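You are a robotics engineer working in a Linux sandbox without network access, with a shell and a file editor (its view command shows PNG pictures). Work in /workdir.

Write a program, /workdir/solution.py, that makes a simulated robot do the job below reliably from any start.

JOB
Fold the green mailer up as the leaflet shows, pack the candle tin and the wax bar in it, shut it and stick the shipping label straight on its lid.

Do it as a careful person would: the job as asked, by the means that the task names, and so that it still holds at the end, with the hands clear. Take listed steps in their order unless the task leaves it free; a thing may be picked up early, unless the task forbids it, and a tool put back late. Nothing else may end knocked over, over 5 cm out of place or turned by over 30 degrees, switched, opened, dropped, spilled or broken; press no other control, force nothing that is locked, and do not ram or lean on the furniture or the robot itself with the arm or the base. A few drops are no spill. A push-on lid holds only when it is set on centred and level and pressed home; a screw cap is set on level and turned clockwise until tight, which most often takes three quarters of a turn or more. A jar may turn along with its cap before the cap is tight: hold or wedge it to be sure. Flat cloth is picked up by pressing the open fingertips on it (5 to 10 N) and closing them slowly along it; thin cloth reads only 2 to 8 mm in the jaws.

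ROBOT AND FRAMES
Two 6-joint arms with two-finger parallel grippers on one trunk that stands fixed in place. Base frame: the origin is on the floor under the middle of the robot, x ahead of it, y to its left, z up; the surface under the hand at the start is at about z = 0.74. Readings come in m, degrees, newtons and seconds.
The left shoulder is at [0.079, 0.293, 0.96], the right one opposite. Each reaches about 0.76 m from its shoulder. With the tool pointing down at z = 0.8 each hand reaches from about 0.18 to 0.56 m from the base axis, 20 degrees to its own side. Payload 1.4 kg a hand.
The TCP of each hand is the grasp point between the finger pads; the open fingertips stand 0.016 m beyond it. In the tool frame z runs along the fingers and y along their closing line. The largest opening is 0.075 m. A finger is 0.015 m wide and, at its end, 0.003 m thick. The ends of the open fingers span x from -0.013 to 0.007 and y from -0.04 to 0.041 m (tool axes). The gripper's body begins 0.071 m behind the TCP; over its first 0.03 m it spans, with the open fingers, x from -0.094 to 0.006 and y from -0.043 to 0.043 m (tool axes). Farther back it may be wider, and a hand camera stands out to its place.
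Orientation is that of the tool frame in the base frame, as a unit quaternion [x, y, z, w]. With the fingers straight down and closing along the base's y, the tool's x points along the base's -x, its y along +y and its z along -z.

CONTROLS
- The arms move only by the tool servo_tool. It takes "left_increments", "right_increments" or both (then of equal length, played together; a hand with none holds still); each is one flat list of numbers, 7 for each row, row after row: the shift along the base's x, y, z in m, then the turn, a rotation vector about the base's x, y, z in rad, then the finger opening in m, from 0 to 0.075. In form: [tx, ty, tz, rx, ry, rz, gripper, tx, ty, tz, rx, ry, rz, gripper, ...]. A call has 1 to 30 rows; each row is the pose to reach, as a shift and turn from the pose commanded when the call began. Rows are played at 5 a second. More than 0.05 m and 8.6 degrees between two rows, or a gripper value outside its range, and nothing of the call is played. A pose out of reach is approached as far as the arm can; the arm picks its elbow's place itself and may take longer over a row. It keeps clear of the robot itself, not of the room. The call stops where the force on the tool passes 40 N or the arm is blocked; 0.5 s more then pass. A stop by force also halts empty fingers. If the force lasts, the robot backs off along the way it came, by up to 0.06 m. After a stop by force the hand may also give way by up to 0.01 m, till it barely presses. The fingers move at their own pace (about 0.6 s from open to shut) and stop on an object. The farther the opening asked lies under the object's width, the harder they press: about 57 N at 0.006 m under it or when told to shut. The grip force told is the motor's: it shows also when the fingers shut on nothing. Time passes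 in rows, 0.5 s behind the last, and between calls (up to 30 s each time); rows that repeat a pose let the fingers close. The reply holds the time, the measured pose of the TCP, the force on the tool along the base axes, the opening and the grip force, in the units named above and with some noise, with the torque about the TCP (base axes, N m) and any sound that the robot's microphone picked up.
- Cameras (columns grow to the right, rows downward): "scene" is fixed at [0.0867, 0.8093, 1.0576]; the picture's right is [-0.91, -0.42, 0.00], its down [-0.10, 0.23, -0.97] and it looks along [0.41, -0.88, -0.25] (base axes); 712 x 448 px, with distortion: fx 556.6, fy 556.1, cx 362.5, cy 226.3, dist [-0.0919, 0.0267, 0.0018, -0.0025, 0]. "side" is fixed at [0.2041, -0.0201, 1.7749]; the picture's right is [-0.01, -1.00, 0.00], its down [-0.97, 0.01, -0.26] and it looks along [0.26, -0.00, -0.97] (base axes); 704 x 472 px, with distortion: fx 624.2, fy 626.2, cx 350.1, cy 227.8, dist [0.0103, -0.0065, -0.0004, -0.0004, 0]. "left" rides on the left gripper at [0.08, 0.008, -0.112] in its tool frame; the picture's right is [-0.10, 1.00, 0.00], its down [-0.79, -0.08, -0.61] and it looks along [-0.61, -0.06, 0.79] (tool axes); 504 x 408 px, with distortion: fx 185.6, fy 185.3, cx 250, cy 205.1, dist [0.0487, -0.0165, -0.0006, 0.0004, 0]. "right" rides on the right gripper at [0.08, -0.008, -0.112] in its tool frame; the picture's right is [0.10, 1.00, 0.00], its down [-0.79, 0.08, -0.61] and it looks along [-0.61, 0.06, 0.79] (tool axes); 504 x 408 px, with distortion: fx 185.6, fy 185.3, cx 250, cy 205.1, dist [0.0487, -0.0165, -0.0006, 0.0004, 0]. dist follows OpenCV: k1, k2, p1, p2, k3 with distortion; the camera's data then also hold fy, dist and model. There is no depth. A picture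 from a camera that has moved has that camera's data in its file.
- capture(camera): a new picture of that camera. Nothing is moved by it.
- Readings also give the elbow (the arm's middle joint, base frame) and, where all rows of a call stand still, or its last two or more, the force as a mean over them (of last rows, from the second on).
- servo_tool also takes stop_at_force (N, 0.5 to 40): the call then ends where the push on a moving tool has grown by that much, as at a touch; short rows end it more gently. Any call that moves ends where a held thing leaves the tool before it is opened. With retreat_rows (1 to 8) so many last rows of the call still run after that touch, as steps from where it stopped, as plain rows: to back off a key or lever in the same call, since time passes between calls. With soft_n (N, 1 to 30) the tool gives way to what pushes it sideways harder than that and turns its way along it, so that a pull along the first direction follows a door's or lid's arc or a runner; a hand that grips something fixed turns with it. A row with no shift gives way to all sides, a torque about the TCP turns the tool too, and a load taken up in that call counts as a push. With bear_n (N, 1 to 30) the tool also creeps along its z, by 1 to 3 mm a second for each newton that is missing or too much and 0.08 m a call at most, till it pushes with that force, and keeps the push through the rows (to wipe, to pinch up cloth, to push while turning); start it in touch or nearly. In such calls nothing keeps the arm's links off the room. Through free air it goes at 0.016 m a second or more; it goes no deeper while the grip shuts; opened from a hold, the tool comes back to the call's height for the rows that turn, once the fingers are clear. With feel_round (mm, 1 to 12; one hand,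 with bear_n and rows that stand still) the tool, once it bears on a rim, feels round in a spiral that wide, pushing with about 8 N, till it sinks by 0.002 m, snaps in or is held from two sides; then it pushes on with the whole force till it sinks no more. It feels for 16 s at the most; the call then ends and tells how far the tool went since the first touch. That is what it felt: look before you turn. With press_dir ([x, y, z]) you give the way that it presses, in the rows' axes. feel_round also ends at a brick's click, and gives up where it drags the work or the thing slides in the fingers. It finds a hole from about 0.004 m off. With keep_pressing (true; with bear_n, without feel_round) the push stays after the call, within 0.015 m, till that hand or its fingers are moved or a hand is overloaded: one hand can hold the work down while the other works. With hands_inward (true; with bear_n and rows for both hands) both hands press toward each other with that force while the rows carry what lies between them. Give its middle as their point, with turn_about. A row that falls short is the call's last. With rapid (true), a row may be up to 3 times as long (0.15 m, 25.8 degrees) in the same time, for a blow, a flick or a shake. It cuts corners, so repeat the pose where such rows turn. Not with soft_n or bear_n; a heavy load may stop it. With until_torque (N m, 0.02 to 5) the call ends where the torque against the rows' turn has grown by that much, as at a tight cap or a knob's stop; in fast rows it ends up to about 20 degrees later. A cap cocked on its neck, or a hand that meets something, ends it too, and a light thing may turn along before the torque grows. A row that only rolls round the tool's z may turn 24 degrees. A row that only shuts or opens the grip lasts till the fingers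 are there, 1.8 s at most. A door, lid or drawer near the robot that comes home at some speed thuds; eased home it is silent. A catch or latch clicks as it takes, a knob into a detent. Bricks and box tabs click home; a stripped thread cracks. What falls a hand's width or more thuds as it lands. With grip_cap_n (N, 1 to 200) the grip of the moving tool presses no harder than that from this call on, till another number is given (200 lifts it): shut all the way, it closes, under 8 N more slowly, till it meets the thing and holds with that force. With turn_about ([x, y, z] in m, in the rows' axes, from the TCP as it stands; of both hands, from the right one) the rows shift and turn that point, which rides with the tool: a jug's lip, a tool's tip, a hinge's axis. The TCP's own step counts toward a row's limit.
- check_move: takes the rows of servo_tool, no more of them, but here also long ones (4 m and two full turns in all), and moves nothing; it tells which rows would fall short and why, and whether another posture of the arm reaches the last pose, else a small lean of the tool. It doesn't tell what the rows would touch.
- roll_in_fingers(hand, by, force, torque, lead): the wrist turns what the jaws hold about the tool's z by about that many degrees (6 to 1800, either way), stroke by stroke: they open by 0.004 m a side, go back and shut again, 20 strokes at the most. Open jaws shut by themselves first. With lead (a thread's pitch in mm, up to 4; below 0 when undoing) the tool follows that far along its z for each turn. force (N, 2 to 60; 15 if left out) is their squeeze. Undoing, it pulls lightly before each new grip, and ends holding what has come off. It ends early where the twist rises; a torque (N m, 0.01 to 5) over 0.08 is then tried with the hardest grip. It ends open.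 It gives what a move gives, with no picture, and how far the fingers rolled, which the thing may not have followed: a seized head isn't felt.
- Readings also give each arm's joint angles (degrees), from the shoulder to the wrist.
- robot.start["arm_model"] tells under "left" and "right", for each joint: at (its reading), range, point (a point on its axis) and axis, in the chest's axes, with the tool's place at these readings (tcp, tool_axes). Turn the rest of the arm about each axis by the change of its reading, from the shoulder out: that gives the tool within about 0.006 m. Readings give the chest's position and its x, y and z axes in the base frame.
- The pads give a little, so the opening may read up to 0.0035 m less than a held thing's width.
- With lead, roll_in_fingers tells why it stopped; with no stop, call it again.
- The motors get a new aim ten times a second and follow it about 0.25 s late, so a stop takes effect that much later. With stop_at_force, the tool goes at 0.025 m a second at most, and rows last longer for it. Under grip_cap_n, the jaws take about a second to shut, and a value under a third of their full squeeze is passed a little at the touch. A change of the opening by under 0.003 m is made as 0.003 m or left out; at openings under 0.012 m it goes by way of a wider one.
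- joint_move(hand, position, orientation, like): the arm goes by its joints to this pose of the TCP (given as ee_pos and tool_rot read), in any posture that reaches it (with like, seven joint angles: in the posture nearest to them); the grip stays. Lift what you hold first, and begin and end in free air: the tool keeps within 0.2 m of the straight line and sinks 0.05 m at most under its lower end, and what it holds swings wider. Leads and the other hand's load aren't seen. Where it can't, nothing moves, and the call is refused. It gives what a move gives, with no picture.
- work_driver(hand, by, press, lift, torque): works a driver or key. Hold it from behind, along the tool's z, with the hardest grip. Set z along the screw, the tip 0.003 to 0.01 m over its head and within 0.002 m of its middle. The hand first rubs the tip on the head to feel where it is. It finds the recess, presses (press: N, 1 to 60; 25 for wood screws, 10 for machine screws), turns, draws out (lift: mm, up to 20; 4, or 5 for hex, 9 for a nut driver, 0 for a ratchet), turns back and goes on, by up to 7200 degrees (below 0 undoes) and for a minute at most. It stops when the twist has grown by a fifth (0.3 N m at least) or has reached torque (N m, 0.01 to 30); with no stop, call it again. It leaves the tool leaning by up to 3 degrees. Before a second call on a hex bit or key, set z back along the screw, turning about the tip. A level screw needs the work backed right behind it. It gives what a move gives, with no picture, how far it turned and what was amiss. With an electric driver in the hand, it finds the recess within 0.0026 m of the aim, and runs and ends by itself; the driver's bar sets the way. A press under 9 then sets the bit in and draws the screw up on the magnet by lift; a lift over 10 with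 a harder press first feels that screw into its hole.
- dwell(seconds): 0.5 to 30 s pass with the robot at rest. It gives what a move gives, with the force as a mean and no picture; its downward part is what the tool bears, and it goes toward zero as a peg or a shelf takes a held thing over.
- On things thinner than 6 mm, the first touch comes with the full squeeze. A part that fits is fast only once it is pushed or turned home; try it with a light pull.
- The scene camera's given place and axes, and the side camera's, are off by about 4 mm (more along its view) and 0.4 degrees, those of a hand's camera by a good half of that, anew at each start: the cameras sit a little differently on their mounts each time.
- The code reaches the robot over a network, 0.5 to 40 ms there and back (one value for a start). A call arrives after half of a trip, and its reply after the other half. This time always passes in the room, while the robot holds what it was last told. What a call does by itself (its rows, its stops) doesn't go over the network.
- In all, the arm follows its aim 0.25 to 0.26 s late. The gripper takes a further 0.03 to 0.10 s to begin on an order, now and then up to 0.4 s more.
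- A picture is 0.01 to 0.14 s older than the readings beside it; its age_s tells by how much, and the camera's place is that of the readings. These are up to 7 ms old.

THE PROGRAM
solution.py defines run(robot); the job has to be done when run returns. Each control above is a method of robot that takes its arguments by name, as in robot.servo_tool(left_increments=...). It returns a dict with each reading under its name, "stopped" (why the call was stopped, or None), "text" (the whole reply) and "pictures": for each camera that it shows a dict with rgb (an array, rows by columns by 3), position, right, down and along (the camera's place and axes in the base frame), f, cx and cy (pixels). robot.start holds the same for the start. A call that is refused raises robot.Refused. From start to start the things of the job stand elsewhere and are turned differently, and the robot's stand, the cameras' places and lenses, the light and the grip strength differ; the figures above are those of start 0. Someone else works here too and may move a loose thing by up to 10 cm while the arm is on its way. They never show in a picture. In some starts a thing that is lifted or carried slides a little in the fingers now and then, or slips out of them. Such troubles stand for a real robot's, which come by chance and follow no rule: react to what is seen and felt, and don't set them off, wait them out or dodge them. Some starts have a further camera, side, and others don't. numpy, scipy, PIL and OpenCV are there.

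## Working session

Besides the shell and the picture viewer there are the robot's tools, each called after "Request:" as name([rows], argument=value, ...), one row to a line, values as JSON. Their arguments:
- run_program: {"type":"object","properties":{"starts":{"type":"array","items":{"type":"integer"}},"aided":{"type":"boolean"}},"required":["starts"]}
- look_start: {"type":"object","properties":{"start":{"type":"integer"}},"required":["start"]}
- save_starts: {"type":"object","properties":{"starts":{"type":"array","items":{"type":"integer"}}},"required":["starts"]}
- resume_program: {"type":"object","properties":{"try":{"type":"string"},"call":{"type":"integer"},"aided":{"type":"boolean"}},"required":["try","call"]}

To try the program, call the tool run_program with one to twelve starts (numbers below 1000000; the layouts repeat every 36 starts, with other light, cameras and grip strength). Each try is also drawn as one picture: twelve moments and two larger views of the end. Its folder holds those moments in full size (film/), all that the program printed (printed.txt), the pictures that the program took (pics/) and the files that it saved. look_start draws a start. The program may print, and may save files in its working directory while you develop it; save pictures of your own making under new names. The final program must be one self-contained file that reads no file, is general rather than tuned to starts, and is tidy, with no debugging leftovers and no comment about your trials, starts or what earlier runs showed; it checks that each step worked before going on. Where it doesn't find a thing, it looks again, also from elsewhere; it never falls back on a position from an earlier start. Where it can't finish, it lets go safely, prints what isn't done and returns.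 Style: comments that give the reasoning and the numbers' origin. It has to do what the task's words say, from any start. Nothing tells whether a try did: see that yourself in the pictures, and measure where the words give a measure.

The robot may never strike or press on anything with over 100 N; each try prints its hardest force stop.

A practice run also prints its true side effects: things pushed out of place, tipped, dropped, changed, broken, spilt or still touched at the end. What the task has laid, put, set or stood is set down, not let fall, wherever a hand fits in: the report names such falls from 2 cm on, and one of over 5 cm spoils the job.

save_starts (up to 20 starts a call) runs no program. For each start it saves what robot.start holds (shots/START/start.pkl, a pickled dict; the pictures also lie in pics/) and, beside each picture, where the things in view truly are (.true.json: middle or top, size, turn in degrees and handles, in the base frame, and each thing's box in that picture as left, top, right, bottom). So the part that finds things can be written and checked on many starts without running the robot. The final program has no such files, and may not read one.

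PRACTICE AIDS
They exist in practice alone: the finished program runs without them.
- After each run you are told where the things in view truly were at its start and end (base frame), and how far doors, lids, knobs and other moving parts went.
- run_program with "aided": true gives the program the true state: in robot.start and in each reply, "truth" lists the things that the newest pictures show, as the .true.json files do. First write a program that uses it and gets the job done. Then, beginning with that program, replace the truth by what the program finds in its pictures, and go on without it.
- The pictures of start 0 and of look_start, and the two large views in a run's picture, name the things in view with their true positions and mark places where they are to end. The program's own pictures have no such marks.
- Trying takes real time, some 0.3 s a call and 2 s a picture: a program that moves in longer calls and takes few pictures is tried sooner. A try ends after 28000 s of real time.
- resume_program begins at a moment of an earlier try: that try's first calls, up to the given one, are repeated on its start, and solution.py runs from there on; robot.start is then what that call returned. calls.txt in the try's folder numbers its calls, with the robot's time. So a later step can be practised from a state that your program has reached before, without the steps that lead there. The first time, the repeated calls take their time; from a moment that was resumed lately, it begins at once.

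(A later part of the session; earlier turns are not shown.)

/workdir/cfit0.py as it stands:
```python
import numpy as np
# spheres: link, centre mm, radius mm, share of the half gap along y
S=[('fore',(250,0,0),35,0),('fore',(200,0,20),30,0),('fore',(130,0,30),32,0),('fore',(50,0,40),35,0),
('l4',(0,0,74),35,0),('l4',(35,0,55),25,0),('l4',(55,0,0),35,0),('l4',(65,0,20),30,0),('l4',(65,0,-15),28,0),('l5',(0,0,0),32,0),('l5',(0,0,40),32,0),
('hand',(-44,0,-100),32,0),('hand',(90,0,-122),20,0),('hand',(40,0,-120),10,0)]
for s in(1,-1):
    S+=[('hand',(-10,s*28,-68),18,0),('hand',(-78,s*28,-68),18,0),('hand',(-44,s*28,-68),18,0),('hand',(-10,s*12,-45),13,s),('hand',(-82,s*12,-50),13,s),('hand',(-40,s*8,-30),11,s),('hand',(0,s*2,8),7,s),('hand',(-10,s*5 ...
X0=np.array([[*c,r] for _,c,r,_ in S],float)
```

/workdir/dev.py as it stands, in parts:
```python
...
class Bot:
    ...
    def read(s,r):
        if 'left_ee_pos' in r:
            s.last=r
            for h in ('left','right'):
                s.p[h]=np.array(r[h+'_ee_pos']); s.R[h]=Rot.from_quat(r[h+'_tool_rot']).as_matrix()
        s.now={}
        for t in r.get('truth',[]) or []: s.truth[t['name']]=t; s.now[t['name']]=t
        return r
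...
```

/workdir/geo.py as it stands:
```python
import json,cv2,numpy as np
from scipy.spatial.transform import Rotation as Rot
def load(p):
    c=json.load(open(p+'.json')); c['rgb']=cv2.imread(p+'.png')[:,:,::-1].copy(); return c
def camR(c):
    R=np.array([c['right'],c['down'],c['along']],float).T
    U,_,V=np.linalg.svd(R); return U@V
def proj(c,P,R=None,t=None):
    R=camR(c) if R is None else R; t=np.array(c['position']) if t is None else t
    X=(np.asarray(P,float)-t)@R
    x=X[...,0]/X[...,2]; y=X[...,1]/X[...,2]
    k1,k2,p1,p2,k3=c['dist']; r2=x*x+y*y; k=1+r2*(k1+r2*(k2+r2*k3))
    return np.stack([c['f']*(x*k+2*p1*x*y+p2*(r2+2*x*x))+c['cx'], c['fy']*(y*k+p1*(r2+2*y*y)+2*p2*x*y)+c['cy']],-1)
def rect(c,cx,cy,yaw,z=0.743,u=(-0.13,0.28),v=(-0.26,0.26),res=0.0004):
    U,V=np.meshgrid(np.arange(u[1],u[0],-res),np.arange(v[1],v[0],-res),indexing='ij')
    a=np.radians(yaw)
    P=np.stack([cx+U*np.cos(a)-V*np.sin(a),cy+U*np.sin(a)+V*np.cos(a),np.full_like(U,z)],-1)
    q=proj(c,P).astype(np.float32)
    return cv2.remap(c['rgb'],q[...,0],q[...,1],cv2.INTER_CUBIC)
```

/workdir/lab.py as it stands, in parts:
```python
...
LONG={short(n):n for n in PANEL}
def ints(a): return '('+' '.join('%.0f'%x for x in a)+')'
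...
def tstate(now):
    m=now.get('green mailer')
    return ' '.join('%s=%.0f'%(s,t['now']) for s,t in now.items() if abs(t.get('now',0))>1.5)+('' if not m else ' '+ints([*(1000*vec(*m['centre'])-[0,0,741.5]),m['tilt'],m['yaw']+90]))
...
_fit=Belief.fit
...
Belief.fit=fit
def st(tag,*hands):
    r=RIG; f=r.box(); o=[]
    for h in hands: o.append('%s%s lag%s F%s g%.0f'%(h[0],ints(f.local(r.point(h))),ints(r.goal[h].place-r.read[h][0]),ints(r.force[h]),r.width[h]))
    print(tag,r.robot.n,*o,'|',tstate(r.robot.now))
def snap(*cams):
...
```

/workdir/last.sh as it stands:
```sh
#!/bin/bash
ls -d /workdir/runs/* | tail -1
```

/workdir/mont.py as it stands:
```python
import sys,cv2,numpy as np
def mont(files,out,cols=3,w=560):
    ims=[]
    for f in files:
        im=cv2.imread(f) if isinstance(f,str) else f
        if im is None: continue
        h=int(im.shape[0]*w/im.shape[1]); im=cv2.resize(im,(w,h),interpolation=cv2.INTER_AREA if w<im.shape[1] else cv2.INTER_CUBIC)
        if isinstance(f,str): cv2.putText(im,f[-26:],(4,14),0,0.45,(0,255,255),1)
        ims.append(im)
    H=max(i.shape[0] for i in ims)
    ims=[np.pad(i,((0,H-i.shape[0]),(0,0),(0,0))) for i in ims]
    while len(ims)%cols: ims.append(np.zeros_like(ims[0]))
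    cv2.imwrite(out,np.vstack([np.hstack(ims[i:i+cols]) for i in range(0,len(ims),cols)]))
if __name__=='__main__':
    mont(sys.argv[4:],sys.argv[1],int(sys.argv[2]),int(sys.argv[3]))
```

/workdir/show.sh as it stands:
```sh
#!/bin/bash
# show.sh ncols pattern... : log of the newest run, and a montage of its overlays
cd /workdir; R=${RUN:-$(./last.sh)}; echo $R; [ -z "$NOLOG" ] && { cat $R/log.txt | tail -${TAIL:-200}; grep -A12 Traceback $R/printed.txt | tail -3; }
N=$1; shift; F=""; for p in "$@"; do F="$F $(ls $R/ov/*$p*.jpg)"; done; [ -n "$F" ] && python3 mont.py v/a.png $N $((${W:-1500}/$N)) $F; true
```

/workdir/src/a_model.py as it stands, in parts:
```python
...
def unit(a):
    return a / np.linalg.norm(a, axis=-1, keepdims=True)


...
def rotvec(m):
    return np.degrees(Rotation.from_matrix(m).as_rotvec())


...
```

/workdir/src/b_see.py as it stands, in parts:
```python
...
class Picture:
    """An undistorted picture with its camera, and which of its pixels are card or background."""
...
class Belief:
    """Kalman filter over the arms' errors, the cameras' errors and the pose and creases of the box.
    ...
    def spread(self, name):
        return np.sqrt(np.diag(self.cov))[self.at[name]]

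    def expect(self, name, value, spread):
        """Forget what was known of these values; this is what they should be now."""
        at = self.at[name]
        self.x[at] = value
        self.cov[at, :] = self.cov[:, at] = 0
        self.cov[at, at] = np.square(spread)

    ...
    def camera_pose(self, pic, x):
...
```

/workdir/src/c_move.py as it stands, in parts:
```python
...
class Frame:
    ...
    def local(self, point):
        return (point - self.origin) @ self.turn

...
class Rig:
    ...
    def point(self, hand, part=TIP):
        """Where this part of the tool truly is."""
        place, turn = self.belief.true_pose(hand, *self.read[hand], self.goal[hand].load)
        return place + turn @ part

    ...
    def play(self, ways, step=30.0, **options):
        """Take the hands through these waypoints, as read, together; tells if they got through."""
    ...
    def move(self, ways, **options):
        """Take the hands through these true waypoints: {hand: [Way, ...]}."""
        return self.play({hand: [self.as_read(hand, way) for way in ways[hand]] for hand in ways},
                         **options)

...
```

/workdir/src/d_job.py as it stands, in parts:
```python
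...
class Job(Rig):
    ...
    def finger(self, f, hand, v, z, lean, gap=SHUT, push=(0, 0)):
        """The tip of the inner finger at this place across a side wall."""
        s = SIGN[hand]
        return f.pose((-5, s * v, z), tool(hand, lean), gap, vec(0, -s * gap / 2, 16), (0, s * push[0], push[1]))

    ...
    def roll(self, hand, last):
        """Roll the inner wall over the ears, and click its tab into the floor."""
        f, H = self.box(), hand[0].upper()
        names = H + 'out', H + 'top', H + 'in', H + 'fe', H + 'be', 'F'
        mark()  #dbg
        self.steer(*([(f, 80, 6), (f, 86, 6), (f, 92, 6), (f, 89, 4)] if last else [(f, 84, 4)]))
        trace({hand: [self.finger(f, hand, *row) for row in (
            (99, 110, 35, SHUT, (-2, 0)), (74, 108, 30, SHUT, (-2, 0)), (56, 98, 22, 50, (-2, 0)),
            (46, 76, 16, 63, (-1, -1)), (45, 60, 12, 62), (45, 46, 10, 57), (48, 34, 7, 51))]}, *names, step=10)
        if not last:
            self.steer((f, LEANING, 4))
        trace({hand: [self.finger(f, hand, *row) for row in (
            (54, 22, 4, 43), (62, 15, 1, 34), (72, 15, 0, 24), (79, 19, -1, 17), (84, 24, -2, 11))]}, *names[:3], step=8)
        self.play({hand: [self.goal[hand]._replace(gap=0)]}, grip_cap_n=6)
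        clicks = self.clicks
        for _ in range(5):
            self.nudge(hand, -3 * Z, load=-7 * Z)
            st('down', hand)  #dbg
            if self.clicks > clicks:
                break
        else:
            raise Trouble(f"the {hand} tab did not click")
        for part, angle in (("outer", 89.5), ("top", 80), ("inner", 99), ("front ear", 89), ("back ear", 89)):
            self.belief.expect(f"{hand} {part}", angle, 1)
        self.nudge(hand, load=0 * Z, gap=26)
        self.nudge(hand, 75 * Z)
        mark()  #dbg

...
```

```bash
cd /workdir && sed -n 9,19p runs/061*/log.txt; grep -n -i "click" runs/05[2-6]*/log.txt | cut -c1-150; grep -B7 -A2 "click" runs/056*/log.txt | cut -c1-170
```

```text
 t 165 l(-5 71 24) F(-4 2 2) Lout=87 Ltop=85 Lin=58 (398 9 -0 0 -6)
 t 166 l(-5 75 17) F(-5 1 3) Lout=88 Ltop=93 Lin=61 (398 9 -0 0 -6)
 t 167 l(-4 78 16) F(2 -1 1) Lout=89 Ltop=96 Lin=67 (398 9 -0 0 -6)
 t 168 l(-4 84 19) F(-1 -1 -1) Lout=89 Ltop=73 Lin=99 (399 10 0 0 -6)
 t 169 l(-4 85 21) F(-1 -0 -0) Lout=90 Ltop=71 Lin=108 (399 10 0 0 -6)
down 171 l(-3 87 20) lag(-1 2 3) F(-2 1 7) g10 | Lin=108 Lout=90 Ltop=72 Lfe=89 F=67 Lbe=89 Rfe=20 B=44 (399 10 -0 0 -6)
down 172 l(-3 87 19) lag(-1 2 1) F(1 -1 9) g10 | Lin=105 Lout=90 Ltop=76 Lfe=89 F=67 Lbe=89 Rfe=20 B=44 (399 10 -0 0 -6)
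  EXTRA 173 roll:276 {'heard': 'click'}
down 173 l(-3 86 17) lag(-1 2 -0) F(0 -1 12) g10 | Lin=100 Lout=90 Lfe=89 Ltop=81 F=67 Lbe=89 Rfe=20 B=44 (399 10 -0 0 -6)
 t 175 r(-49 -38 42) F(-4 -1 10) F=76 Ltop=80 (404 11 0 1 -8)
 t 176 r(-44 -38 41) F(-2 -1 8) F=84 Ltop=80 (404 11 -0 0 -8)
runs/052_start26/log.txt:20:  EXTRA 170 run:11 {'heard': 'click'}
runs/056_start26/log.txt:16:  EXTRA 170 run:13 {'heard': 'click'}
  STOP 165 run:9 stopped in row 1 (left hand): the held thing left the tool; the commanded pose is now the measured one
  t 166 l(-4 85 18) F(1 -2 1) Lout=90 Ltop=71 Lin=108 F=68 B=40 (388 9 0 0 -4)
p 166 l(-4 85 18) lag(-0 4 2) F(1 -2 1) g12 | Lout=90 Lin=108 Lfe=89 Ltop=71 F=68 Rfe=20 Lbe=89 Rout=3 B=40 Rtop=2 (388 9 0 0 -4)
MARK 166
cap 167 l(-4 87 18) lag(0 3 2) F(4 -5 -0) g10 | Lout=90 Lin=109 Lfe=89 Ltop=71 F=68 Rfe=20 Lbe=89 Rout=3 B=40 Rtop=2 (388 10 0 0 -4)
down 168 l(-4 86 17) lag(1 2 1) F(3 -3 8) g10 | Lout=90 Lin=109 Lfe=89 Ltop=71 F=68 Rfe=20 Lbe=89 Rout=3 B=40 Rtop=2 (388 10 0 0 -3)
down 169 l(-5 86 16) lag(1 2 -1) F(2 -3 10) g10 | Lout=90 Lin=108 Lfe=89 Ltop=72 F=68 Rfe=20 Lbe=89 Rout=3 B=40 Rtop=2 (388 10 0 0 -3)
  EXTRA 170 run:13 {'heard': 'click'}
down 170 l(-4 86 15) lag(1 3 -3) F(0 -3 13) g10 | Lout=89 Lin=100 Lfe=89 Ltop=81 F=68 Rfe=20 Lbe=89 Rout=3 B=40 Rtop=2 (388 10 -0 0 -3)
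free 171 l(-4 89 12) lag(0 0 -1) F(-3 1 0) g40 | Lout=89 Lin=99 Lfe=89 Ltop=81 F=68 Rfe=20 Lbe=89 Rout=3 B=40 Rtop=2 (388 10 -0 0 -3)
```

```bash
cd /workdir && python3 - <<'E'
s=open('src/d_job.py').read()
s=s.replace("(79, 19, -1, 17), (84, 24, -2, 11))]}, *names[:3], step=8)","(79, 19, -1, 18), (82, 24, -2, 14))]}, *names[:3], step=8)")
s=s.replace('''        self.play({hand: [self.goal[hand]._replace(gap=0)]}, grip_cap_n=6)
        clicks = self.clicks
        for _ in range(5):''','''        clicks = self.clicks
        self.move({hand: [self.finger(f, hand, 90, 24, -2, 0)]}, grip_cap_n=6)
        for _ in range(8):''')
open('src/d_job.py','w').write(s)
s=open('lab.py').read()
s=s.replace("F%s g%.0f'%(h[0],ints(f.local(r.point(h))),ints(r.goal[h].place-r.read[h][0]),ints(r.force[h]),r.width[h])","F%s g%.0f/%.0fN'%(h[0],ints(f.local(r.point(h))),ints(r.goal[h].place-r.read[h][0]),ints(r.force[h]),r.width[h],r.reply[h+'_grip_force'])")
s=s.replace("def st(tag,*hands):","def st(tag,*hands,only=None):").replace("print(tag,r.robot.n,*o,'|',tstate(r.robot.now))","print(tag,r.robot.n,*o,'|',tstate({k:v for k,v in r.robot.now.items() if only is None or k in only}))")
open('lab.py','w').write(s)
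s=open('src/d_job.py').read()
s=s.replace("st('down', hand)","st('down', hand, only=names[:3])")
open('src/d_job.py','w').write(s)
E
python3 dry.py 26
```

```text
DRY let_go:72 {'arm': (3, 0, '')}
calls 84
```

Request:
resume_program(try="060_start26", call=156, aided=true)

```text
start 26: the program crashed; ended at 245 s after 104 calls; force stops 0; side effects: sp mailer front is still touched; sp mailer right front ear is still touched; sp mailer right side is still touched; sp mailer right inner is still touched; picture: runs/063_start26/film.png
truly, at the start (base frame, m): green mailer middle [0.326, 0.017, 0.741], turned -88.0 degrees; candle tin middle [0.334, 0.46, 0.75], turned 85.0 degrees; green mailer inside top [0.33, 0.017, 0.743], turned -88.0 degrees; wax bar middle [0.411, 0.292, 0.749], turned -117.0 degrees; shipping label middle [0.444, -0.267, 0.815], turned -67.0 degrees; green mailer left inner wall middle [0.319, 0.211, 0.741], turned to -0.0 degrees (shut 90.0, open 0.0); green mailer right front ear middle [0.254, -0.096, 0.741], turned to -0.0 degrees (shut 90.0, open 0.0); green mailer left wall top middle [0.32, 0.177, 0.741], turned to -0.0 degrees (shut 90.0, open 0.0); green mailer right outer wall middle [0.331, -0.108, 0.741], turned to -0.0 degrees (shut 90.0, open 0.0); green mailer front wall middle [0.249, 0.014, 0.741], turned to 0.0 degrees (shut 90.0, open 0.0); green mailer right wall top middle [0.332, -0.143, 0.741], turned to -0.0 degrees (shut 90.0, open 0.0); green mailer left outer wall middle [0.322, 0.142, 0.741], turned to -0.0 degrees (shut 90.0, open 0.0); green mailer right inner wall middle [0.334, -0.177, 0.741], turned to -0.0 degrees (shut 90.0, open 0.0); green mailer right back ear middle [0.407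, -0.09, 0.741], turned to 0.0 degrees (shut 90.0, open 0.0); green mailer left front ear middle [0.246, 0.124, 0.741], turned to -0.0 degrees (shut 90.0, open 0.0); green mailer left back ear middle [0.399, 0.13, 0.741], turned to 0.0 degrees (shut 90.0, open 0.0)
truly, at the end (base frame, m): green mailer middle [0.408, 0.143, 0.742], turned -88.0 degrees; candle tin middle [0.334, 0.46, 0.75], turned 85.0 degrees; green mailer inside top [0.412, 0.144, 0.743], turned -88.0 degrees; wax bar middle [0.411, 0.292, 0.749], turned -117.0 degrees; shipping label middle [0.444, -0.267, 0.815], turned -67.0 degrees; green mailer right inner wall middle [0.414, 0.008, 0.772], turned to -34.9 degrees (shut 90.0, open 0.0); green mailer right outer wall middle [0.414, 0.018, 0.741], turned to -0.0 degrees (shut 90.0, open 0.0); green mailer right front ear middle [0.376, 0.035, 0.772], turned to 33.5 degrees (shut 90.0, open 0.0); green mailer right wall top middle [0.415, -0.01, 0.743], turned to 152.6 degrees (shut 90.0, open 0.0); green mailer left front ear middle [0.377, 0.232, 0.772], turned to 89.4 degrees (shut 90.0, open 0.0); green mailer left wall top middle [0.404, 0.234, 0.805], turned to 79.7 degrees (shut 90.0, open 0.0); green mailer left inner wall middle [0.404, 0.23, 0.775], turned to 99.5 degrees (shut 90.0, open 0.0); green mailer left outer wall middle [0.404, 0.237, 0.773], turned to 89.6 degrees (shut 90.0, open 0.0); green mailer front wall middle [0.36, 0.141, 0.773], turned to 87.6 degrees (shut 90.0, open 0.0); green mailer right back ear middle [0.467, 0.048, 0.776], turned to 65.8 degrees (shut 90.0, open 0.0); green mailer left back ear middle [0.458, 0.236, 0.777], turned to 89.1 degrees (shut 90.0, open 0.0)
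truly, parts that move: green mailer left inner wall turns from 90 (shut) to 0 (open) degrees: -0 at the start, -0 to 110.8 on the way, 99.5 at the end; green mailer right front ear turns from 90 (shut) to 0 (open) degrees: -0 at the start, -0 to 88.9 on the way, 33.5 at the end; green mailer left wall top turns from 90 (shut) to 0 (open) degrees: -0 at the start, -0 to 93.9 on the way, 79.7 at the end; green mailer right outer wall turns from 90 (shut) to 0 (open) degrees: -0 at the start, -0 to 86.9 on the way, -0 at the end; green mailer front wall turns from 90 (shut) to 0 (open) degrees: 0 at the start, 0 to 87.6 on the way, 87.6 at the end; green mailer right wall top turns from 90 (shut) to 0 (open) degrees: -0 at the start, -0 to 152.6 on the way, 152.6 at the end; green mailer left outer wall turns from 90 (shut) to 0 (open) degrees: -0 at the start, -0 to 90.3 on the way, 89.6 at the end; green mailer right inner wall turns from 90 (shut) to 0 (open) degrees: -0 at the start, -53.8 to 14.7 on the way, -34.9 at the end
Traceback (most recent call last):
  File "solution.py", line 5, in run
    r.roll(L,False); r.change_hands(); r.fold_side(R,Frame(370,135),True)
                                       ~~~~~~~~~~~^^^^^^^^^^^^^^^^^^^^^^^
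  File "/workdir/src/d_job.py", line 278, in fold_side
    self.roll(hand, last)
    ~~~~~~~~~^^^^^^^^^^^^
  File "/workdir/src/d_job.py", line 265, in roll
    raise Trouble(f"the {hand} tab did not click")
lab.Trouble: the right tab did not click
```

```bash
cd /workdir && ./show.sh 3 | tail -n +10
```

```text
 t 166 l(-6 72 23) F(-5 2 3) Lout=87 Ltop=85 Lin=60 (398 9 -0 0 -6)
 t 167 l(-5 74 17) F(-4 2 1) Lout=88 Ltop=90 Lin=64 (398 9 -0 0 -6)
 t 168 l(-4 79 16) F(-4 1 1) Lout=88 Ltop=94 Lin=69 (398 9 -0 0 -6)
  STOP 169 roll:255 row 1 (left hand): the held thing left the tool; the commanded pose i
 t 170 l(-4 84 19) F(2 -4 -1) Lout=88 Ltop=76 Lin=93 (398 10 0 0 -6)
 t 171 l(-4 85 20) F(0 -2 0) Lout=89 Ltop=72 Lin=102 (398 10 -0 0 -6)
down 173 l(-4 87 19) lag(-0 2 3) F(5 -3 8) g10/10N | Lin=109 Lout=90 Ltop=71
down 174 l(-4 87 18) lag(-1 2 1) F(-1 -0 9) g10/10N | Lin=108 Lout=90 Ltop=72
  EXTRA 175 roll:260 {'heard': 'click'}
down 175 l(-3 87 17) lag(-1 2 -1) F(-1 0 13) g10/10N | Lin=100 Lout=90 Ltop=80
MARK 177
  see 181 follow:68 lescsi 743 F=65/67 B=51/44 Lfe=89/89 Lbe=89/89 Lout=88/89 Ltop=80/80 Lin=99/100 Rfe=24/20 box(388 16 -0 0 3 -6)/(399 11 -0 0 -6)
grip 184 l(-64 53 37) lag(6 -3 4) F(0 0 1) g2/58N | Lfe=89 F=67 Rfe=20 Lin=100 Ltop=80 Lout=89 Lbe=89 B=44 (402 8 0 0 -7)
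MARK 188
  see 193 follow:68 riscsi 599 F=64/67 B=50/44 Lfe=89/89 Lbe=89/89 Lout=89/89 Ltop=80/80 Lin=99/100 Rfe=23/20 box(379 139 1 0 4 1)/(391 134 0 0 1)
 t 197 r(-59 -123 21) F(-1 -0 -2) Rfe=21 F=67 (391 134 0 0 1)
 t 198 r(-47 -121 28) F(-4 -2 2) Rfe=42 F=67 (391 134 0 0 1)
 t 199 r(-37 -118 34) F(-4 -2 0) Rfe=56 F=67 (391 135 0 0 1)
 t 200 r(-28 -109 39) F(-4 -2 1) Rfe=68 F=67 (391 135 0 0 1)
 t 201 r(-24 -96 42) F(-4 -2 0) Rfe=36 F=67 (391 135 0 0 1)
 t 202 r(-25 -85 43) F(-3 -2 1) Rfe=36 F=67 (391 135 0 0 1)
 t 203 r(-34 -75 40) F(-4 -3 1) Rfe=36 F=67 (391 135 0 0 1)
  see 208 follow:68 riscsi 695 F=65/67 B=50 Lfe=89/89 Lbe=89/89 Lout=89/89 Ltop=80/80 Lin=99/100 Rfe=67? box(379 140 -1 -0 3 1)/(391 135 0 0 1)
 t 212 r(62 -124 7) F(6 2 -3) Rbe=6 F=68 Rwing=0 (390 136 -0 0 2)
 t 213 r(45 -125 16) F(4 -0 -2) Rbe=26 F=68 Rwing=0 (390 135 -0 0 1)
 t 214 r(33 -122 21) F(4 0 -2) Rbe=37 F=68 Rwing=0 (390 135 0 0 1)
 t 215 r(25 -112 26) F(4 1 -2) Rbe=55 F=68 Rwing=0 (390 136 -0 0 1)
 t 216 r(26 -100 32) F(4 1 -4) Rbe=74 F=68 Rwing=0 (390 136 -0 0 1)
 t 217 r(27 -87 37) F(3 -1 -0) Rbe=94 F=68 Rwing=0 (390 136 -0 0 1)
 t 218 r(32 -76 38) F(-4 -4 2) Rbe=113 F=68 B=44 Rwing=0 (390 136 -0 0 1)
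 t 219 r(39 -66 35) F(-5 -4 1) Rbe=132 F=68 B=44 Rwing=0 (390 136 -0 0 1)
MARK 220
  see 223 follow:68 riscsi 654 F=66/68 B=50 Lfe=89/89 Lbe=90 Lout=89/89 Ltop=80/80 Lin=99/100 Rfe=65/31? Rbe=71/66 box(377 140 -0 -0 3 1)/(390 136 -0 0 1)
 t 226 l(-71 59 110) F(-1 1 1) r(-8 -189 24) F(-2 -3 2) Rout=6 Rfe=31 Rbe=66 F=67 (385 140 68 3 2)
 t 227 l(-71 61 78) F(-0 2 1) r(-9 -170 25) F(-3 -3 2) Rout=15 Rfe=31 Rbe=66 F=67 (387 145 36 4 2)
 t 228 l(-69 57 55) F(0 1 1) r(-8 -154 27) F(-3 -2 1) Rout=17 Rfe=31 Rbe=66 F=67 (391 141 14 3 2)
 t 229 l(-64 57 45) F(-1 3 4) r(-5 -149 26) F(1 -4 -5) Rout=17 Rfe=32 Rbe=66 F=67 (397 141 6 2 3)
 t 230 l(-62 60 43) F(-2 4 3) r(-5 -124 45) F(1 -3 -3) Rout=49 Rfe=67 Rbe=66 F=66 (401 146 4 2 3)
 t 231 l(-60 60 43) F(-1 3 2) r(-5 -98 59) F(-4 -3 1) Rout=78 Rfe=84 Rbe=80 F=66 (402 146 4 2 3)
landed 237 l(-57 55 38) lag(1 -1 0) F(-2 2 11) g2/58N | Rtop=15 Lfe=89 Rfe=85 Rout=80 F=66 Lin=100 Ltop=80 Lout=89 Rbe=82 Lbe=89 (405 140 0 0 3)
MARK 237
 t 239 r(-5 -95 110) F(1 -0 -3) Rout=80 Rtop=18 Rin=2 Rfe=88 Rbe=81 F=86 (413 139 0 0 1)
 t 240 r(-4 -68 112) F(-4 -3 1) Rout=87 Rtop=24 Rin=6 Rfe=89 Rbe=87 F=86 (412 139 0 0 1)
 t 241 r(-3 -71 93) F(-5 -4 0) Rout=80 Rtop=20 Rin=3 Rfe=88 Rbe=81 F=86 (412 140 -0 0 1)
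 t 242 r(-4 -77 72) F(-2 -6 7) Rout=71 Rtop=17 Rin=2 Rfe=86 Rbe=74 F=86 (412 140 -0 0 2)
 t 243 r(-5 -91 58) F(-2 -10 8) Rout=53 Rtop=27 Rin=5 Rfe=83 Rbe=66 F=86 (411 140 -0 0 2)
 t 244 r(-6 -103 43) F(-1 -13 8) Rout=38 Rtop=44 Rin=7 Rfe=80 Rbe=66 F=87 (410 141 0 0 2)
 t 245 r(-6 -105 34) F(-1 -12 7) Rout=29 Rtop=88 Rin=2 Rfe=77 Rbe=66 F=87 (410 142 -0 0 2)
 t 246 r(-7 -104 32) F(4 -8 19) Rout=32 Rtop=123 Rin=-15 (410 142 0 0 2)
 t 247 r(-7 -102 31) F(2 -6 26) Rout=37 Rtop=149 Rin=-49 (410 142 0 0 2)
 t 248 r(-8 -103 31) F(6 -0 25) Rout=37 Rtop=150 Rin=-50 (410 142 0 0 2)
 t 249 r(-7 -103 32) F(6 0 21) Rout=37 Rtop=150 Rin=-50 (411 142 0 0 1)
 t 250 r(-6 -103 34) F(-2 -2 13) Rout=39 Rtop=153 Rin=-54 (411 142 0 0 1)
down 252 r(-6 -108 19) lag(1 18 5) F(-1 -7 7) g49/6N | Rin=-25 Rout=17 Rtop=148
down 253 r(-6 -109 16) lag(1 18 4) F(0 -6 6) g49/5N | Rin=-24 Rout=15 Rtop=148
  STOP 254 roll:260 row 1 (right hand): the held thing left the tool; the commanded pose 
down 255 r(-6 -115 11) lag(0 24 6) F(4 -6 5) g38/8N | Rin=-22 Rout=7 Rtop=142
down 256 r(-6 -116 8) lag(0 25 7) F(4 -5 4) g37/4N | Rin=-22 Rout=3 Rtop=142
down 257 r(-6 -117 5) lag(0 25 6) F(2 -7 4) g37/4N | Rin=-22 Rtop=143
down 258 r(-6 -118 4) lag(0 26 4) F(5 -4 8) g34/4N | Rin=-28 Rtop=147
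down 259 r(-6 -120 3) lag(1 28 2) F(-2 -11 11) g31/5N | Rin=-34 Rtop=152
down 260 r(-7 -119 3) lag(1 27 -0) F(5 -5 14) g30/4N | Rin=-35 Rtop=153
    ~~~~~~~~~^^^^^^^^^^^^
  File "/workdir/src/d_job.py", line 265, in roll
    raise Trouble(f"the {hand} tab did not click")
```

```bash
cd /workdir && NOLOG=1 W=1800 ./show.sh 3 223_ && ls runs/063*/ov | head -40
```

```text
/workdir/runs/063_start26
181.pkl
181_left.jpg
181_scene.jpg
181_side.jpg
193.pkl
193_right.jpg
193_scene.jpg
193_side.jpg
208.pkl
208_right.jpg
208_scene.jpg
208_side.jpg
223.pkl
223_right.jpg
223_scene.jpg
223_side.jpg
```

View /workdir/v/a.png

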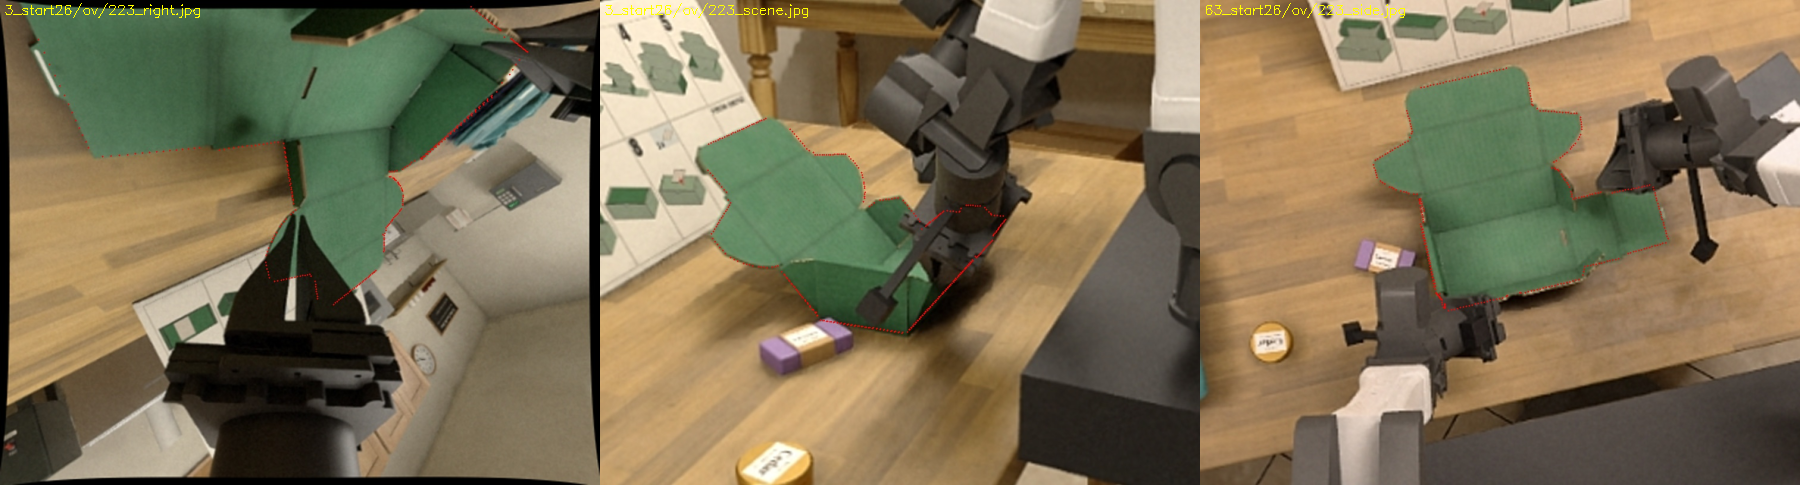

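```bash
cd /workdir && cat kin0.py | head -60; ls runs/0[3-6]*_start26/ov/*.pkl | wc -l; python3 - <<'E'
import pickle,lab,sys
d=pickle.load(open('/workdir/runs/063_start26/ov/223.pkl','rb'))
print(d[2].keys()); print(d[2]['F']); print(d[2]['green mailer'])
import numpy as np
x,cov,_=pickle.loads(d[0]); B=lab.Belief(); B.x=x;B.cov=cov
for n in B.at:
    if np.ndim(B.at[n]) and n!='creases': print(n,B[n].round(1),B.spread(n).round(1))
E
```

```text
import numpy as np,pickle,sys
from geo import *
np.set_printoptions(precision=2,suppress=True,linewidth=170)
IDX=[0,1,3,4,5,6]
def fk(m,q):
    R=np.eye(3);t=np.zeros(3);ax=[];pt=[]
    for j in IDX:
        a=R@np.array(m['axis'][j]);a/=np.linalg.norm(a);p=R@np.array(m['point'][j])+t
        ax.append(a);pt.append(p+[0,0,0.96])
        D=Rot.from_rotvec(a*np.radians(q[j]-m['at'][j])).as_matrix()
        R=D@R;t=D@(t-p)+p
    return R@np.array(m['tcp'])+t+[0,0,0.96],R@np.array(m['tool_axes']).T,np.array(ax),np.array(pt)
if __name__=='__main__':
  for run in sys.argv[1:]:
    am,out=pickle.load(open(f'runs/{run}/fit.pkl','rb'))
    for h in('left','right'):
        D=[o for o in out if o[0]==h]
        for model in ('off','off+grav','off+grav+back','off+grav+back+cyc'):
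            A=[];y=[];W=[];T=[];qp=None;E=[]
            for _,c,l,R,t,C,n,e in D:
                q=np.array(l[h+'_joint angles']);p,Rt,ax,pt=fk(am[h],q)
                E.append(p-l[h+'_ee_pos'])
                t0=np.array(c['position'])
                J=np.vstack([np.cross(ax,t0-pt).T,ax.T])
                com=p+Rt@[-0.04,0,-0.12]
                tau=np.einsum('ij,ij->i',ax,np.cross(com-pt,[0,0,-1]))
                sg=np.sign(q-(qp if qp is not None else q))[IDX];qp=q
                cols=[J,np.kron(np.eye(2),Rt)*np.r_[[0.1]*3,[0.2]*3],np.r_[np.eye(3),np.zeros((3,3))]*0.03]
                if 'grav' in model: cols+=[J*tau*5,J*np.sign(tau)*0.5]
                if 'back' in model: cols.append(J*sg*0.5)
                if 'cyc' in model: cols+=[J*np.sin(np.radians(q[IDX])),J*np.cos(np.radians(q[IDX]))]
                A.append(np.hstack(cols));y.append(np.r_[t-t0,Rot.from_matrix(R@camR(c).T).as_rotvec()])
                W.append(np.linalg.inv(np.linalg.cholesky(C+np.diag([3e-4]*3+[1e-3]*3)**2)))
                d=p-t0;T.append(np.c_[np.eye(3),-np.cross(np.eye(3),d)*-1*-1*-1].copy());T[-1][:,3:]=np.cross(np.eye(3),d).T
            def solve(ii):
                M=np.vstack([W[i]@A[i] for i in ii]+[np.eye(A[0].shape[1])/0.02]);b=np.r_[np.concatenate([W[i]@y[i] for i in ii]),np.zeros(A[0].shape[1])]
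                return np.linalg.lstsq(M,b,rcond=None)[0]
            N=len(A);x=solve(range(N))
            r=np.array([(lambda e:np.r_[T[i]@e*1000,np.degrees(e[3:])])(y[i]-A[i]@solve([k for k in range(N) if k!=i])) for i in range(N)])
            print(run,h,model,'LOO rms',np.sqrt((r**2).mean(0)))
            if model=='off+grav+back': print(np.degrees(x[:6]),x[6:9]*100,np.degrees(x[9:12])*.2,'\n grav',np.degrees(x[15:21])*5,'sg',np.degrees(x[21:27])*.5,'back',np.degrees(x[27:33])*.5)
        print('fk err',np.abs(E).max(0)*1000)
83
dict_keys(['green mailer', 'candle tin', 'inside', 'wax bar', 'shipping label', 'Lfe', 'F', 'Lin', 'Ltop', 'Lout', 'Rbe', 'Rwing', 'Rtop', 'Rout', 'Rin', 'Rfe'])
{'name': 'green mailer front wall', 'centre': [0.331, 0.134, 0.77], 'moves': 'turns', 'axis': [-0.02, 1.0, 0.0], 'pivot': [0.343, 0.134, 0.741], 'now': 67.6, 'shut_open': [90.0, 0.0]}
{'name': 'green mailer', 'centre': [0.39, 0.136, 0.741], 'size': [0.186, 0.093, 0.003], 'yaw': -89.0, 'tilt': 0, 'foot_top_z': [0.74, 0.743]}
box [367.7 139.  740.    0.    0.    0.6] [4.  4.  2.  1.5 1.5 2. ]
scene [ 15.5   6.7 -14.6   0.6   0.2  -0. ] [2.1 1.8 1.4 0.1 0.1 0.1]
side [ 1.7  7.4 -7.  -0.6  0.  -0.3] [2.5 2.6 0.9 0.1 0.1 0.1]
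left [ 1.6  2.3  5.3  0.   0.  -0. ] [0.8 0.7 1.1 0.1 0.1 0.1]
left offset [-0.3  0.5  0.5  3.9  2.5 -0.7] [0.2 0.3 0.4 0.4 0.4 0.4]
left play [ 0.1 -0.   0.4  0.4  0.8  0.2] [0.2 0.2 0.2 0.5 0.4 0.4]
right [-2.8  0.8 -1.8  0.  -0.1  0.1] [0.7 0.7 1.1 0.1 0.1 0.1]
right offset [ 1.  -0.4  2.2 -0.6  0.   3.9] [0.2 0.3 0.4 0.5 0.4 0.4]
right play [-0.1 -0.1  0.1 -0.3 -0.   0.2] [0.2 0.2 0.3 0.5 0.5 0.5]
```

```bash
cd /workdir && cat > replay.py <<'E'
import pickle,glob,lab,sys,os
from lab import *
def load(f):
    before,P,T=pickle.load(open(f,'rb')); pics=[]
    for cam,rgb,foc,cen,read,joints,strn in P:
        p=Picture(cam,dict(f=foc[0],fy=foc[1],cx=cen[0],cy=cen[1],rgb=rgb,right=read[0][:,0],down=read[0][:,1],along=read[0][:,2],position=read[1]/1000)); p.joints=joints; p.strain=strn; pics.append(p)
    B=Belief(); B.x,B.cov,B.posture=pickle.loads(before)
    return B,pics,T
def chain(spec):
    o=[];lo=-1
    for run,hi in spec:
        o+=[f for f in sorted(glob.glob('/workdir/runs/%03d_*/ov/*.pkl'%run)) if lo<int(f[-7:-4])<=hi]; lo=hi
    return o
def settruth(B,B0,T):
    m=T.get('green mailer')
    if not m or m['tilt']>0: return False
    B.expect('box',(1000*m['centre'][0],1000*m['centre'][1],TABLE,0,0,m['yaw']+90),(.4,.4,.2,.15,.15,.3))
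    for s,n in list(LONG.items())[1:]:
        if s in T: B.expect(n,T[s]['now'],.1)
        else: B.expect(n,B0[n],max(B0.spread(n),3 if abs(B0[n])>3 else 1))
    return True
if __name__=='__main__':
  for f in chain([(38,29),(43,59),(46,74),(47,89),(57,114),(59,142),(60,156),(63,300)]):
    B0,pics,T=load(f)
    for p in pics:
        B=Belief()
        if not settruth(B,B0,T): continue
        if p.camera not in SIGN:
            p.turn,p.eye=B.camera_pose(p,B.x); n=lab._fit(B,[p]); print(f[14:17],f[-7:-4],p.camera,n,B[p.camera][:3],B[p.camera][3:].round(2)*10,'B %.1f lid %.1f tuck %.1f'%(B['back'],B['lid'],B['tuck']))
E
python3 replay.py | sort -k3,3 -s
```

```text
038 002 scene 304 [ 2.1  0.8 -9.7] [4.5 3.6 1.8] B 0.1 lid -0.1 tuck -0.0
038 029 scene 299 [ 3.5  1.1 -6. ] [ 4.4  2.4 -0.8] B 0.0 lid -0.3 tuck -0.2
046 074 scene 254 [ 1.2  0.2 -5.2] [4.  3.7 0.5] B -0.0 lid -0.0 tuck -0.4
047 077 scene 254 [ 1.3  0.  -5.5] [3.9 3.6 0.7] B -0.0 lid -0.0 tuck -0.4
047 089 scene 222 [ 1.2  0.5 -6.5] [4.1 3.7 1.7] B 0.1 lid -0.0 tuck -0.5
057 114 scene 232 [ 1.   0.6 -1.7] [ 3.8  3.5 -0.2] B 50.4 lid 1.1 tuck -0.0
059 119 scene 175 [ 2.4 -1.5 -4. ] [ 2.3  2.5 -1.3] B 47.8 lid 0.2 tuck 0.2
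059 132 scene 236 [ 2.2 -1.1 -2.3] [ 2.7  2.8 -0.8] B 47.9 lid 0.7 tuck 0.2
060 145 scene 240 [ 3.3 -0.7 -5.2] [ 3.3  2.6 -1.1] B 42.8 lid 0.8 tuck 0.0
063 181 scene 223 [ 3.3 -2.6 -3.2] [ 2.3  2.7 -2.1] B 44.3 lid 1.1 tuck 0.1
063 193 scene 214 [ 2.4 -0.8 -8.7] [ 3.9  4.3 -1.7] B 44.3 lid 0.4 tuck 0.0
063 208 scene 211 [ 2.1 -0.5 -9.9] [4.2 4.8 0.3] B 45.7 lid -0.6 tuck -0.1
063 223 scene 208 [ 1.5 -0.4 -9.4] [4.3 4.8 0.3] B 46.0 lid -0.5 tuck -0.1
038 002 side 237 [ 0.5  1.2 -2.7] [-1.7  1.1  0.6] B -0.0 lid -0.1 tuck -0.0
038 029 side 187 [ 0.6  1.4 -3.4] [-1.9  1.1 -1.7] B 0.0 lid -0.1 tuck -0.1
047 089 side 175 [ 1.4  2.6 -4.4] [-1.2  0.9 -0. ] B 0.1 lid -0.0 tuck -0.3
057 114 side 286 [ 0.8  1.3 -7.4] [-1.2  0.9  0.7] B 50.4 lid 1.1 tuck 0.3
059 119 side 273 [ 0.7  1.6 -7.4] [-1.6  0.7 -1.8] B 47.8 lid 0.5 tuck 0.4
059 132 side 286 [ 0.5  1.5 -8.2] [-1.5  0.8 -1. ] B 47.9 lid 0.5 tuck 0.4
060 145 side 274 [ 0.2  2.  -7.6] [-1.6  1.2 -2.7] B 42.8 lid -0.0 tuck 0.2
063 181 side 302 [ 1.6  1.  -5. ] [-1.6  1.  -2. ] B 44.3 lid 0.6 tuck 0.3
063 193 side 281 [ 2.4  1.8 -8.2] [-1.7  0.7 -0.2] B 44.3 lid 0.2 tuck 0.2
063 208 side 269 [ 2.1  2.3 -3.9] [-1.7  0.8  0.3] B 47.1 lid -1.0 tuck -0.1
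063 223 side 274 [ 2.1  2.2 -6.2] [-1.8  0.7  0.5] B 47.2 lid -0.9 tuck -0.2
```

```bash
cd /workdir && cat > armfit.py <<'E'
from replay import *
import hashlib
def collect(start):
    out=[];seen=set()
    for f in sorted(glob.glob('runs/*_start%d/ov/*.pkl'%start)):
        try: B0,pics,T=load(f)
        except Exception as e: continue
        for p in pics:
            if p.camera not in SIGN or p.strain is None: continue
            key=(p.camera,tuple((p.read[1]/3).round()))
            if key in seen: continue
            B=Belief()
            if not settruth(B,B0,T): continue
            seen.add(key)
            # free camera pose: start from the belief's estimate
            h=p.camera
            for n in(h+' offset',h+' play'): B.expect(n,0,1e-3)
            Bt=Belief(); Bt.x=B0.x.copy(); t0,e0=Bt.camera_pose(p,Bt.x); e0=e0+B['box'][:3]-B0['box'][:3]*[1,1,0]-[0,0,TABLE]
            sv=p.strain; p.strain=sv*0
            B.expect(h,np.r_[(e0-p.read[1])@p.read[0],rotvec(p.read[0].T@t0)],[10,10,10,3,3,3])
            p.turn,p.eye=B.camera_pose(p,B.x); n=lab._fit(B,[p])
            if n>60: out.append((f,h,n,p.read,p.joints,sv,B[h],B.cov[np.ix_(B.at[h],B.at[h])]))
    return out
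if __name__=='__main__':
    D=collect(int(sys.argv[1])); pickle.dump(D,open('/tmp/arm%s.pkl'%sys.argv[1],'wb')); print(len(D),sum(d[1]==L for d in D))
E
python3 armfit.py 26
cat > armfit2.py <<'E'
from lab import *
import sys
D=pickle.load(open('/tmp/arm%s.pkl'%sys.argv[1],'rb'))
for h in SIGN:
  E=[d for d in D if d[1]==h]
  for model in ('off','off+grav','off+back','off+grav+back','off+base','off+grav+back+base'):
    A=[];y=[];W=[];T=[]
    for f,_,n,(Rc,e),(ax,pt),sv,m,C in E:
        J=np.vstack([np.radians(np.cross(ax,e-pt))@Rc,ax@Rc][0:1]).T; J=np.vstack([J,(ax@Rc).T])
        z=ax[5]; W_=pt[5]; xt=unit((e-W_)-((e-W_)@z)*z); tip=W_+182.6*z+44*xt
        com=W_+70*z+10*xt
        tau=np.einsum('ij,ij->i',ax,np.cross(com-pt,[0,0,-1]))/1000
        cols=[J*Belief.OFFSET,np.diag(Belief.MOUNT),J@sv[:,None]*0.3]
        if 'grav' in model: cols+=[J*tau*vec(0,5,5,15,15,15)]
        if 'back' in model: cols+=[J*np.tanh(tau/0.01)*0.5*vec(0,0,0,1,1,1)]
        if 'base' in model: cols+=[np.vstack([Rc.T,np.zeros((3,3))])*5]
        A.append(np.hstack(cols));y.append(m)
        P=J*(Belief.PLAY*0.6); W.append(np.linalg.inv(np.linalg.cholesky(C+P@P.T+np.diag([.3]*3+[.05]*3)**2)))
        d=(tip-e)@Rc; T.append(Rc@np.c_[np.eye(3),np.radians(np.cross(np.eye(3),d)).T])
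    def solve(ii):
        M=np.vstack([W[i]@A[i] for i in ii]+[np.eye(A[0].shape[1])]);b=np.r_[np.concatenate([W[i]@y[i] for i in ii]),np.zeros(A[0].shape[1])]
        return np.linalg.lstsq(M,b,rcond=None)[0]
    N=len(A);x=solve(range(N))
    r=np.array([T[i]@(y[i]-A[i]@solve([k for k in range(N) if k!=i])) for i in range(N)])
    chi=sum(np.sum((W[i]@(y[i]-A[i]@x))**2) for i in range(N))/N
    print(h,N,model,'tip rms',np.sqrt((r**2).mean(0)),'chi %.1f'%chi,'off',x[:6]*Belief.OFFSET,'mount',x[6:9]*Belief.MOUNT[:3],'give %.2f'%(x[12]*.3),x[13:])
E
python3 armfit2.py 26
```

```text
65 32
left 32 off tip rms [4.1 5.7 1.9] chi 27.8 off [-0.   1.7 -2.8  6.   2.4 -0.7] mount [ 3.3  1.9 11.6] give 0.00 []
left 32 off+grav tip rms [3.1 5.  2. ] chi 24.9 off [-0.1  2.2 -2.8  5.5  2.9 -0.6] mount [ 3.8  0.6 10.9] give 0.00 [ 0.  -0.2 -0.4  2.2 -1.  -1.4]
left 32 off+back tip rms [3.4 5.4 1.8] chi 25.8 off [ 0.   1.7 -3.   5.4  2.2 -0.3] mount [ 3.5  0.9 11.7] give 0.00 [ 0.   0.   0.   2.3  0.3 -1.6]
left 32 off+grav+back tip rms [3.1 4.9 1.9] chi 24.4 off [-0.1  2.2 -3.   5.3  2.4 -0.3] mount [ 3.9  0.6 10.7] give 0.00 [ 0.  -0.2 -0.2  1.8 -1.4 -0.8  0.   0.  -0.   0.7  1.6 -1.6]
left 32 off+base tip rms [2.6 3.  2. ] chi 10.5 off [-0.8  0.6  1.5  3.1  2.6 -1. ] mount [1.3 2.4 6.1] give 0.00 [ 4.1 -0.2  0.9]
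left 32 off+grav+back+base tip rms [2.7 3.  2.1] chi 10.1 off [-0.8  0.3  1.5  3.2  2.4 -0.9] mount [1.4 2.  6.2] give -0.00 [ 0.   0.1 -0.1  1.  -0.4 -0.2  0.   0.   0.  -0.8  1.  -0.4  4.  -0.2  0.8]
right 33 off tip rms [8.5 3.6 4.7] chi 27.1 off [-1.   1.5 -0.4  1.1  0.5  2.2] mount [-0.5  0.7 -1.5] give 0.00 []
right 33 off+grav tip rms [7.  3.3 6.1] chi 24.9 off [-1.   1.4 -1.6  0.6  0.5  2.2] mount [-1.   0.1 -0.8] give -0.00 [ 0.  -0.1  1.1  1.2 -0.7 -0.7]
right 33 off+back tip rms [8.2 3.4 4.7] chi 25.9 off [-1.   1.4 -0.5  0.5  0.6  2.2] mount [-0.9  0.4 -1.1] give -0.00 [ 0.   0.   0.   2.  -0.3 -0.8]
right 33 off+grav+back tip rms [7.  3.3 6.1] chi 24.8 off [-1.   1.3 -1.6  0.6  0.5  2.2] mount [-1.   0.1 -0.9] give 0.00 [-0.  -0.1  1.1  1.2 -1.1 -0.3 -0.  -0.  -0.   0.3  0.4 -0.8]
right 33 off+base tip rms [7.7 3.2 6.1] chi 23.8 off [ 0.3 -0.2 -0.1  2.2  0.1  3.2] mount [-2.1  3.4 -4.3] give -0.00 [ 1.3 -0.5 -2.3]
right 33 off+grav+back+base tip rms [6.7 3.  7.7] chi 22.3 off [ 0.2 -0.8 -0.9  1.9  0.2  3.1] mount [-2.2  2.6 -3.3] give -0.00 [-0.   0.3  0.4  0.9 -0.6 -0.2 -0.  -0.  -0.   0.7 -0.1 -0.6  1.1 -0.6 -2.2]
```

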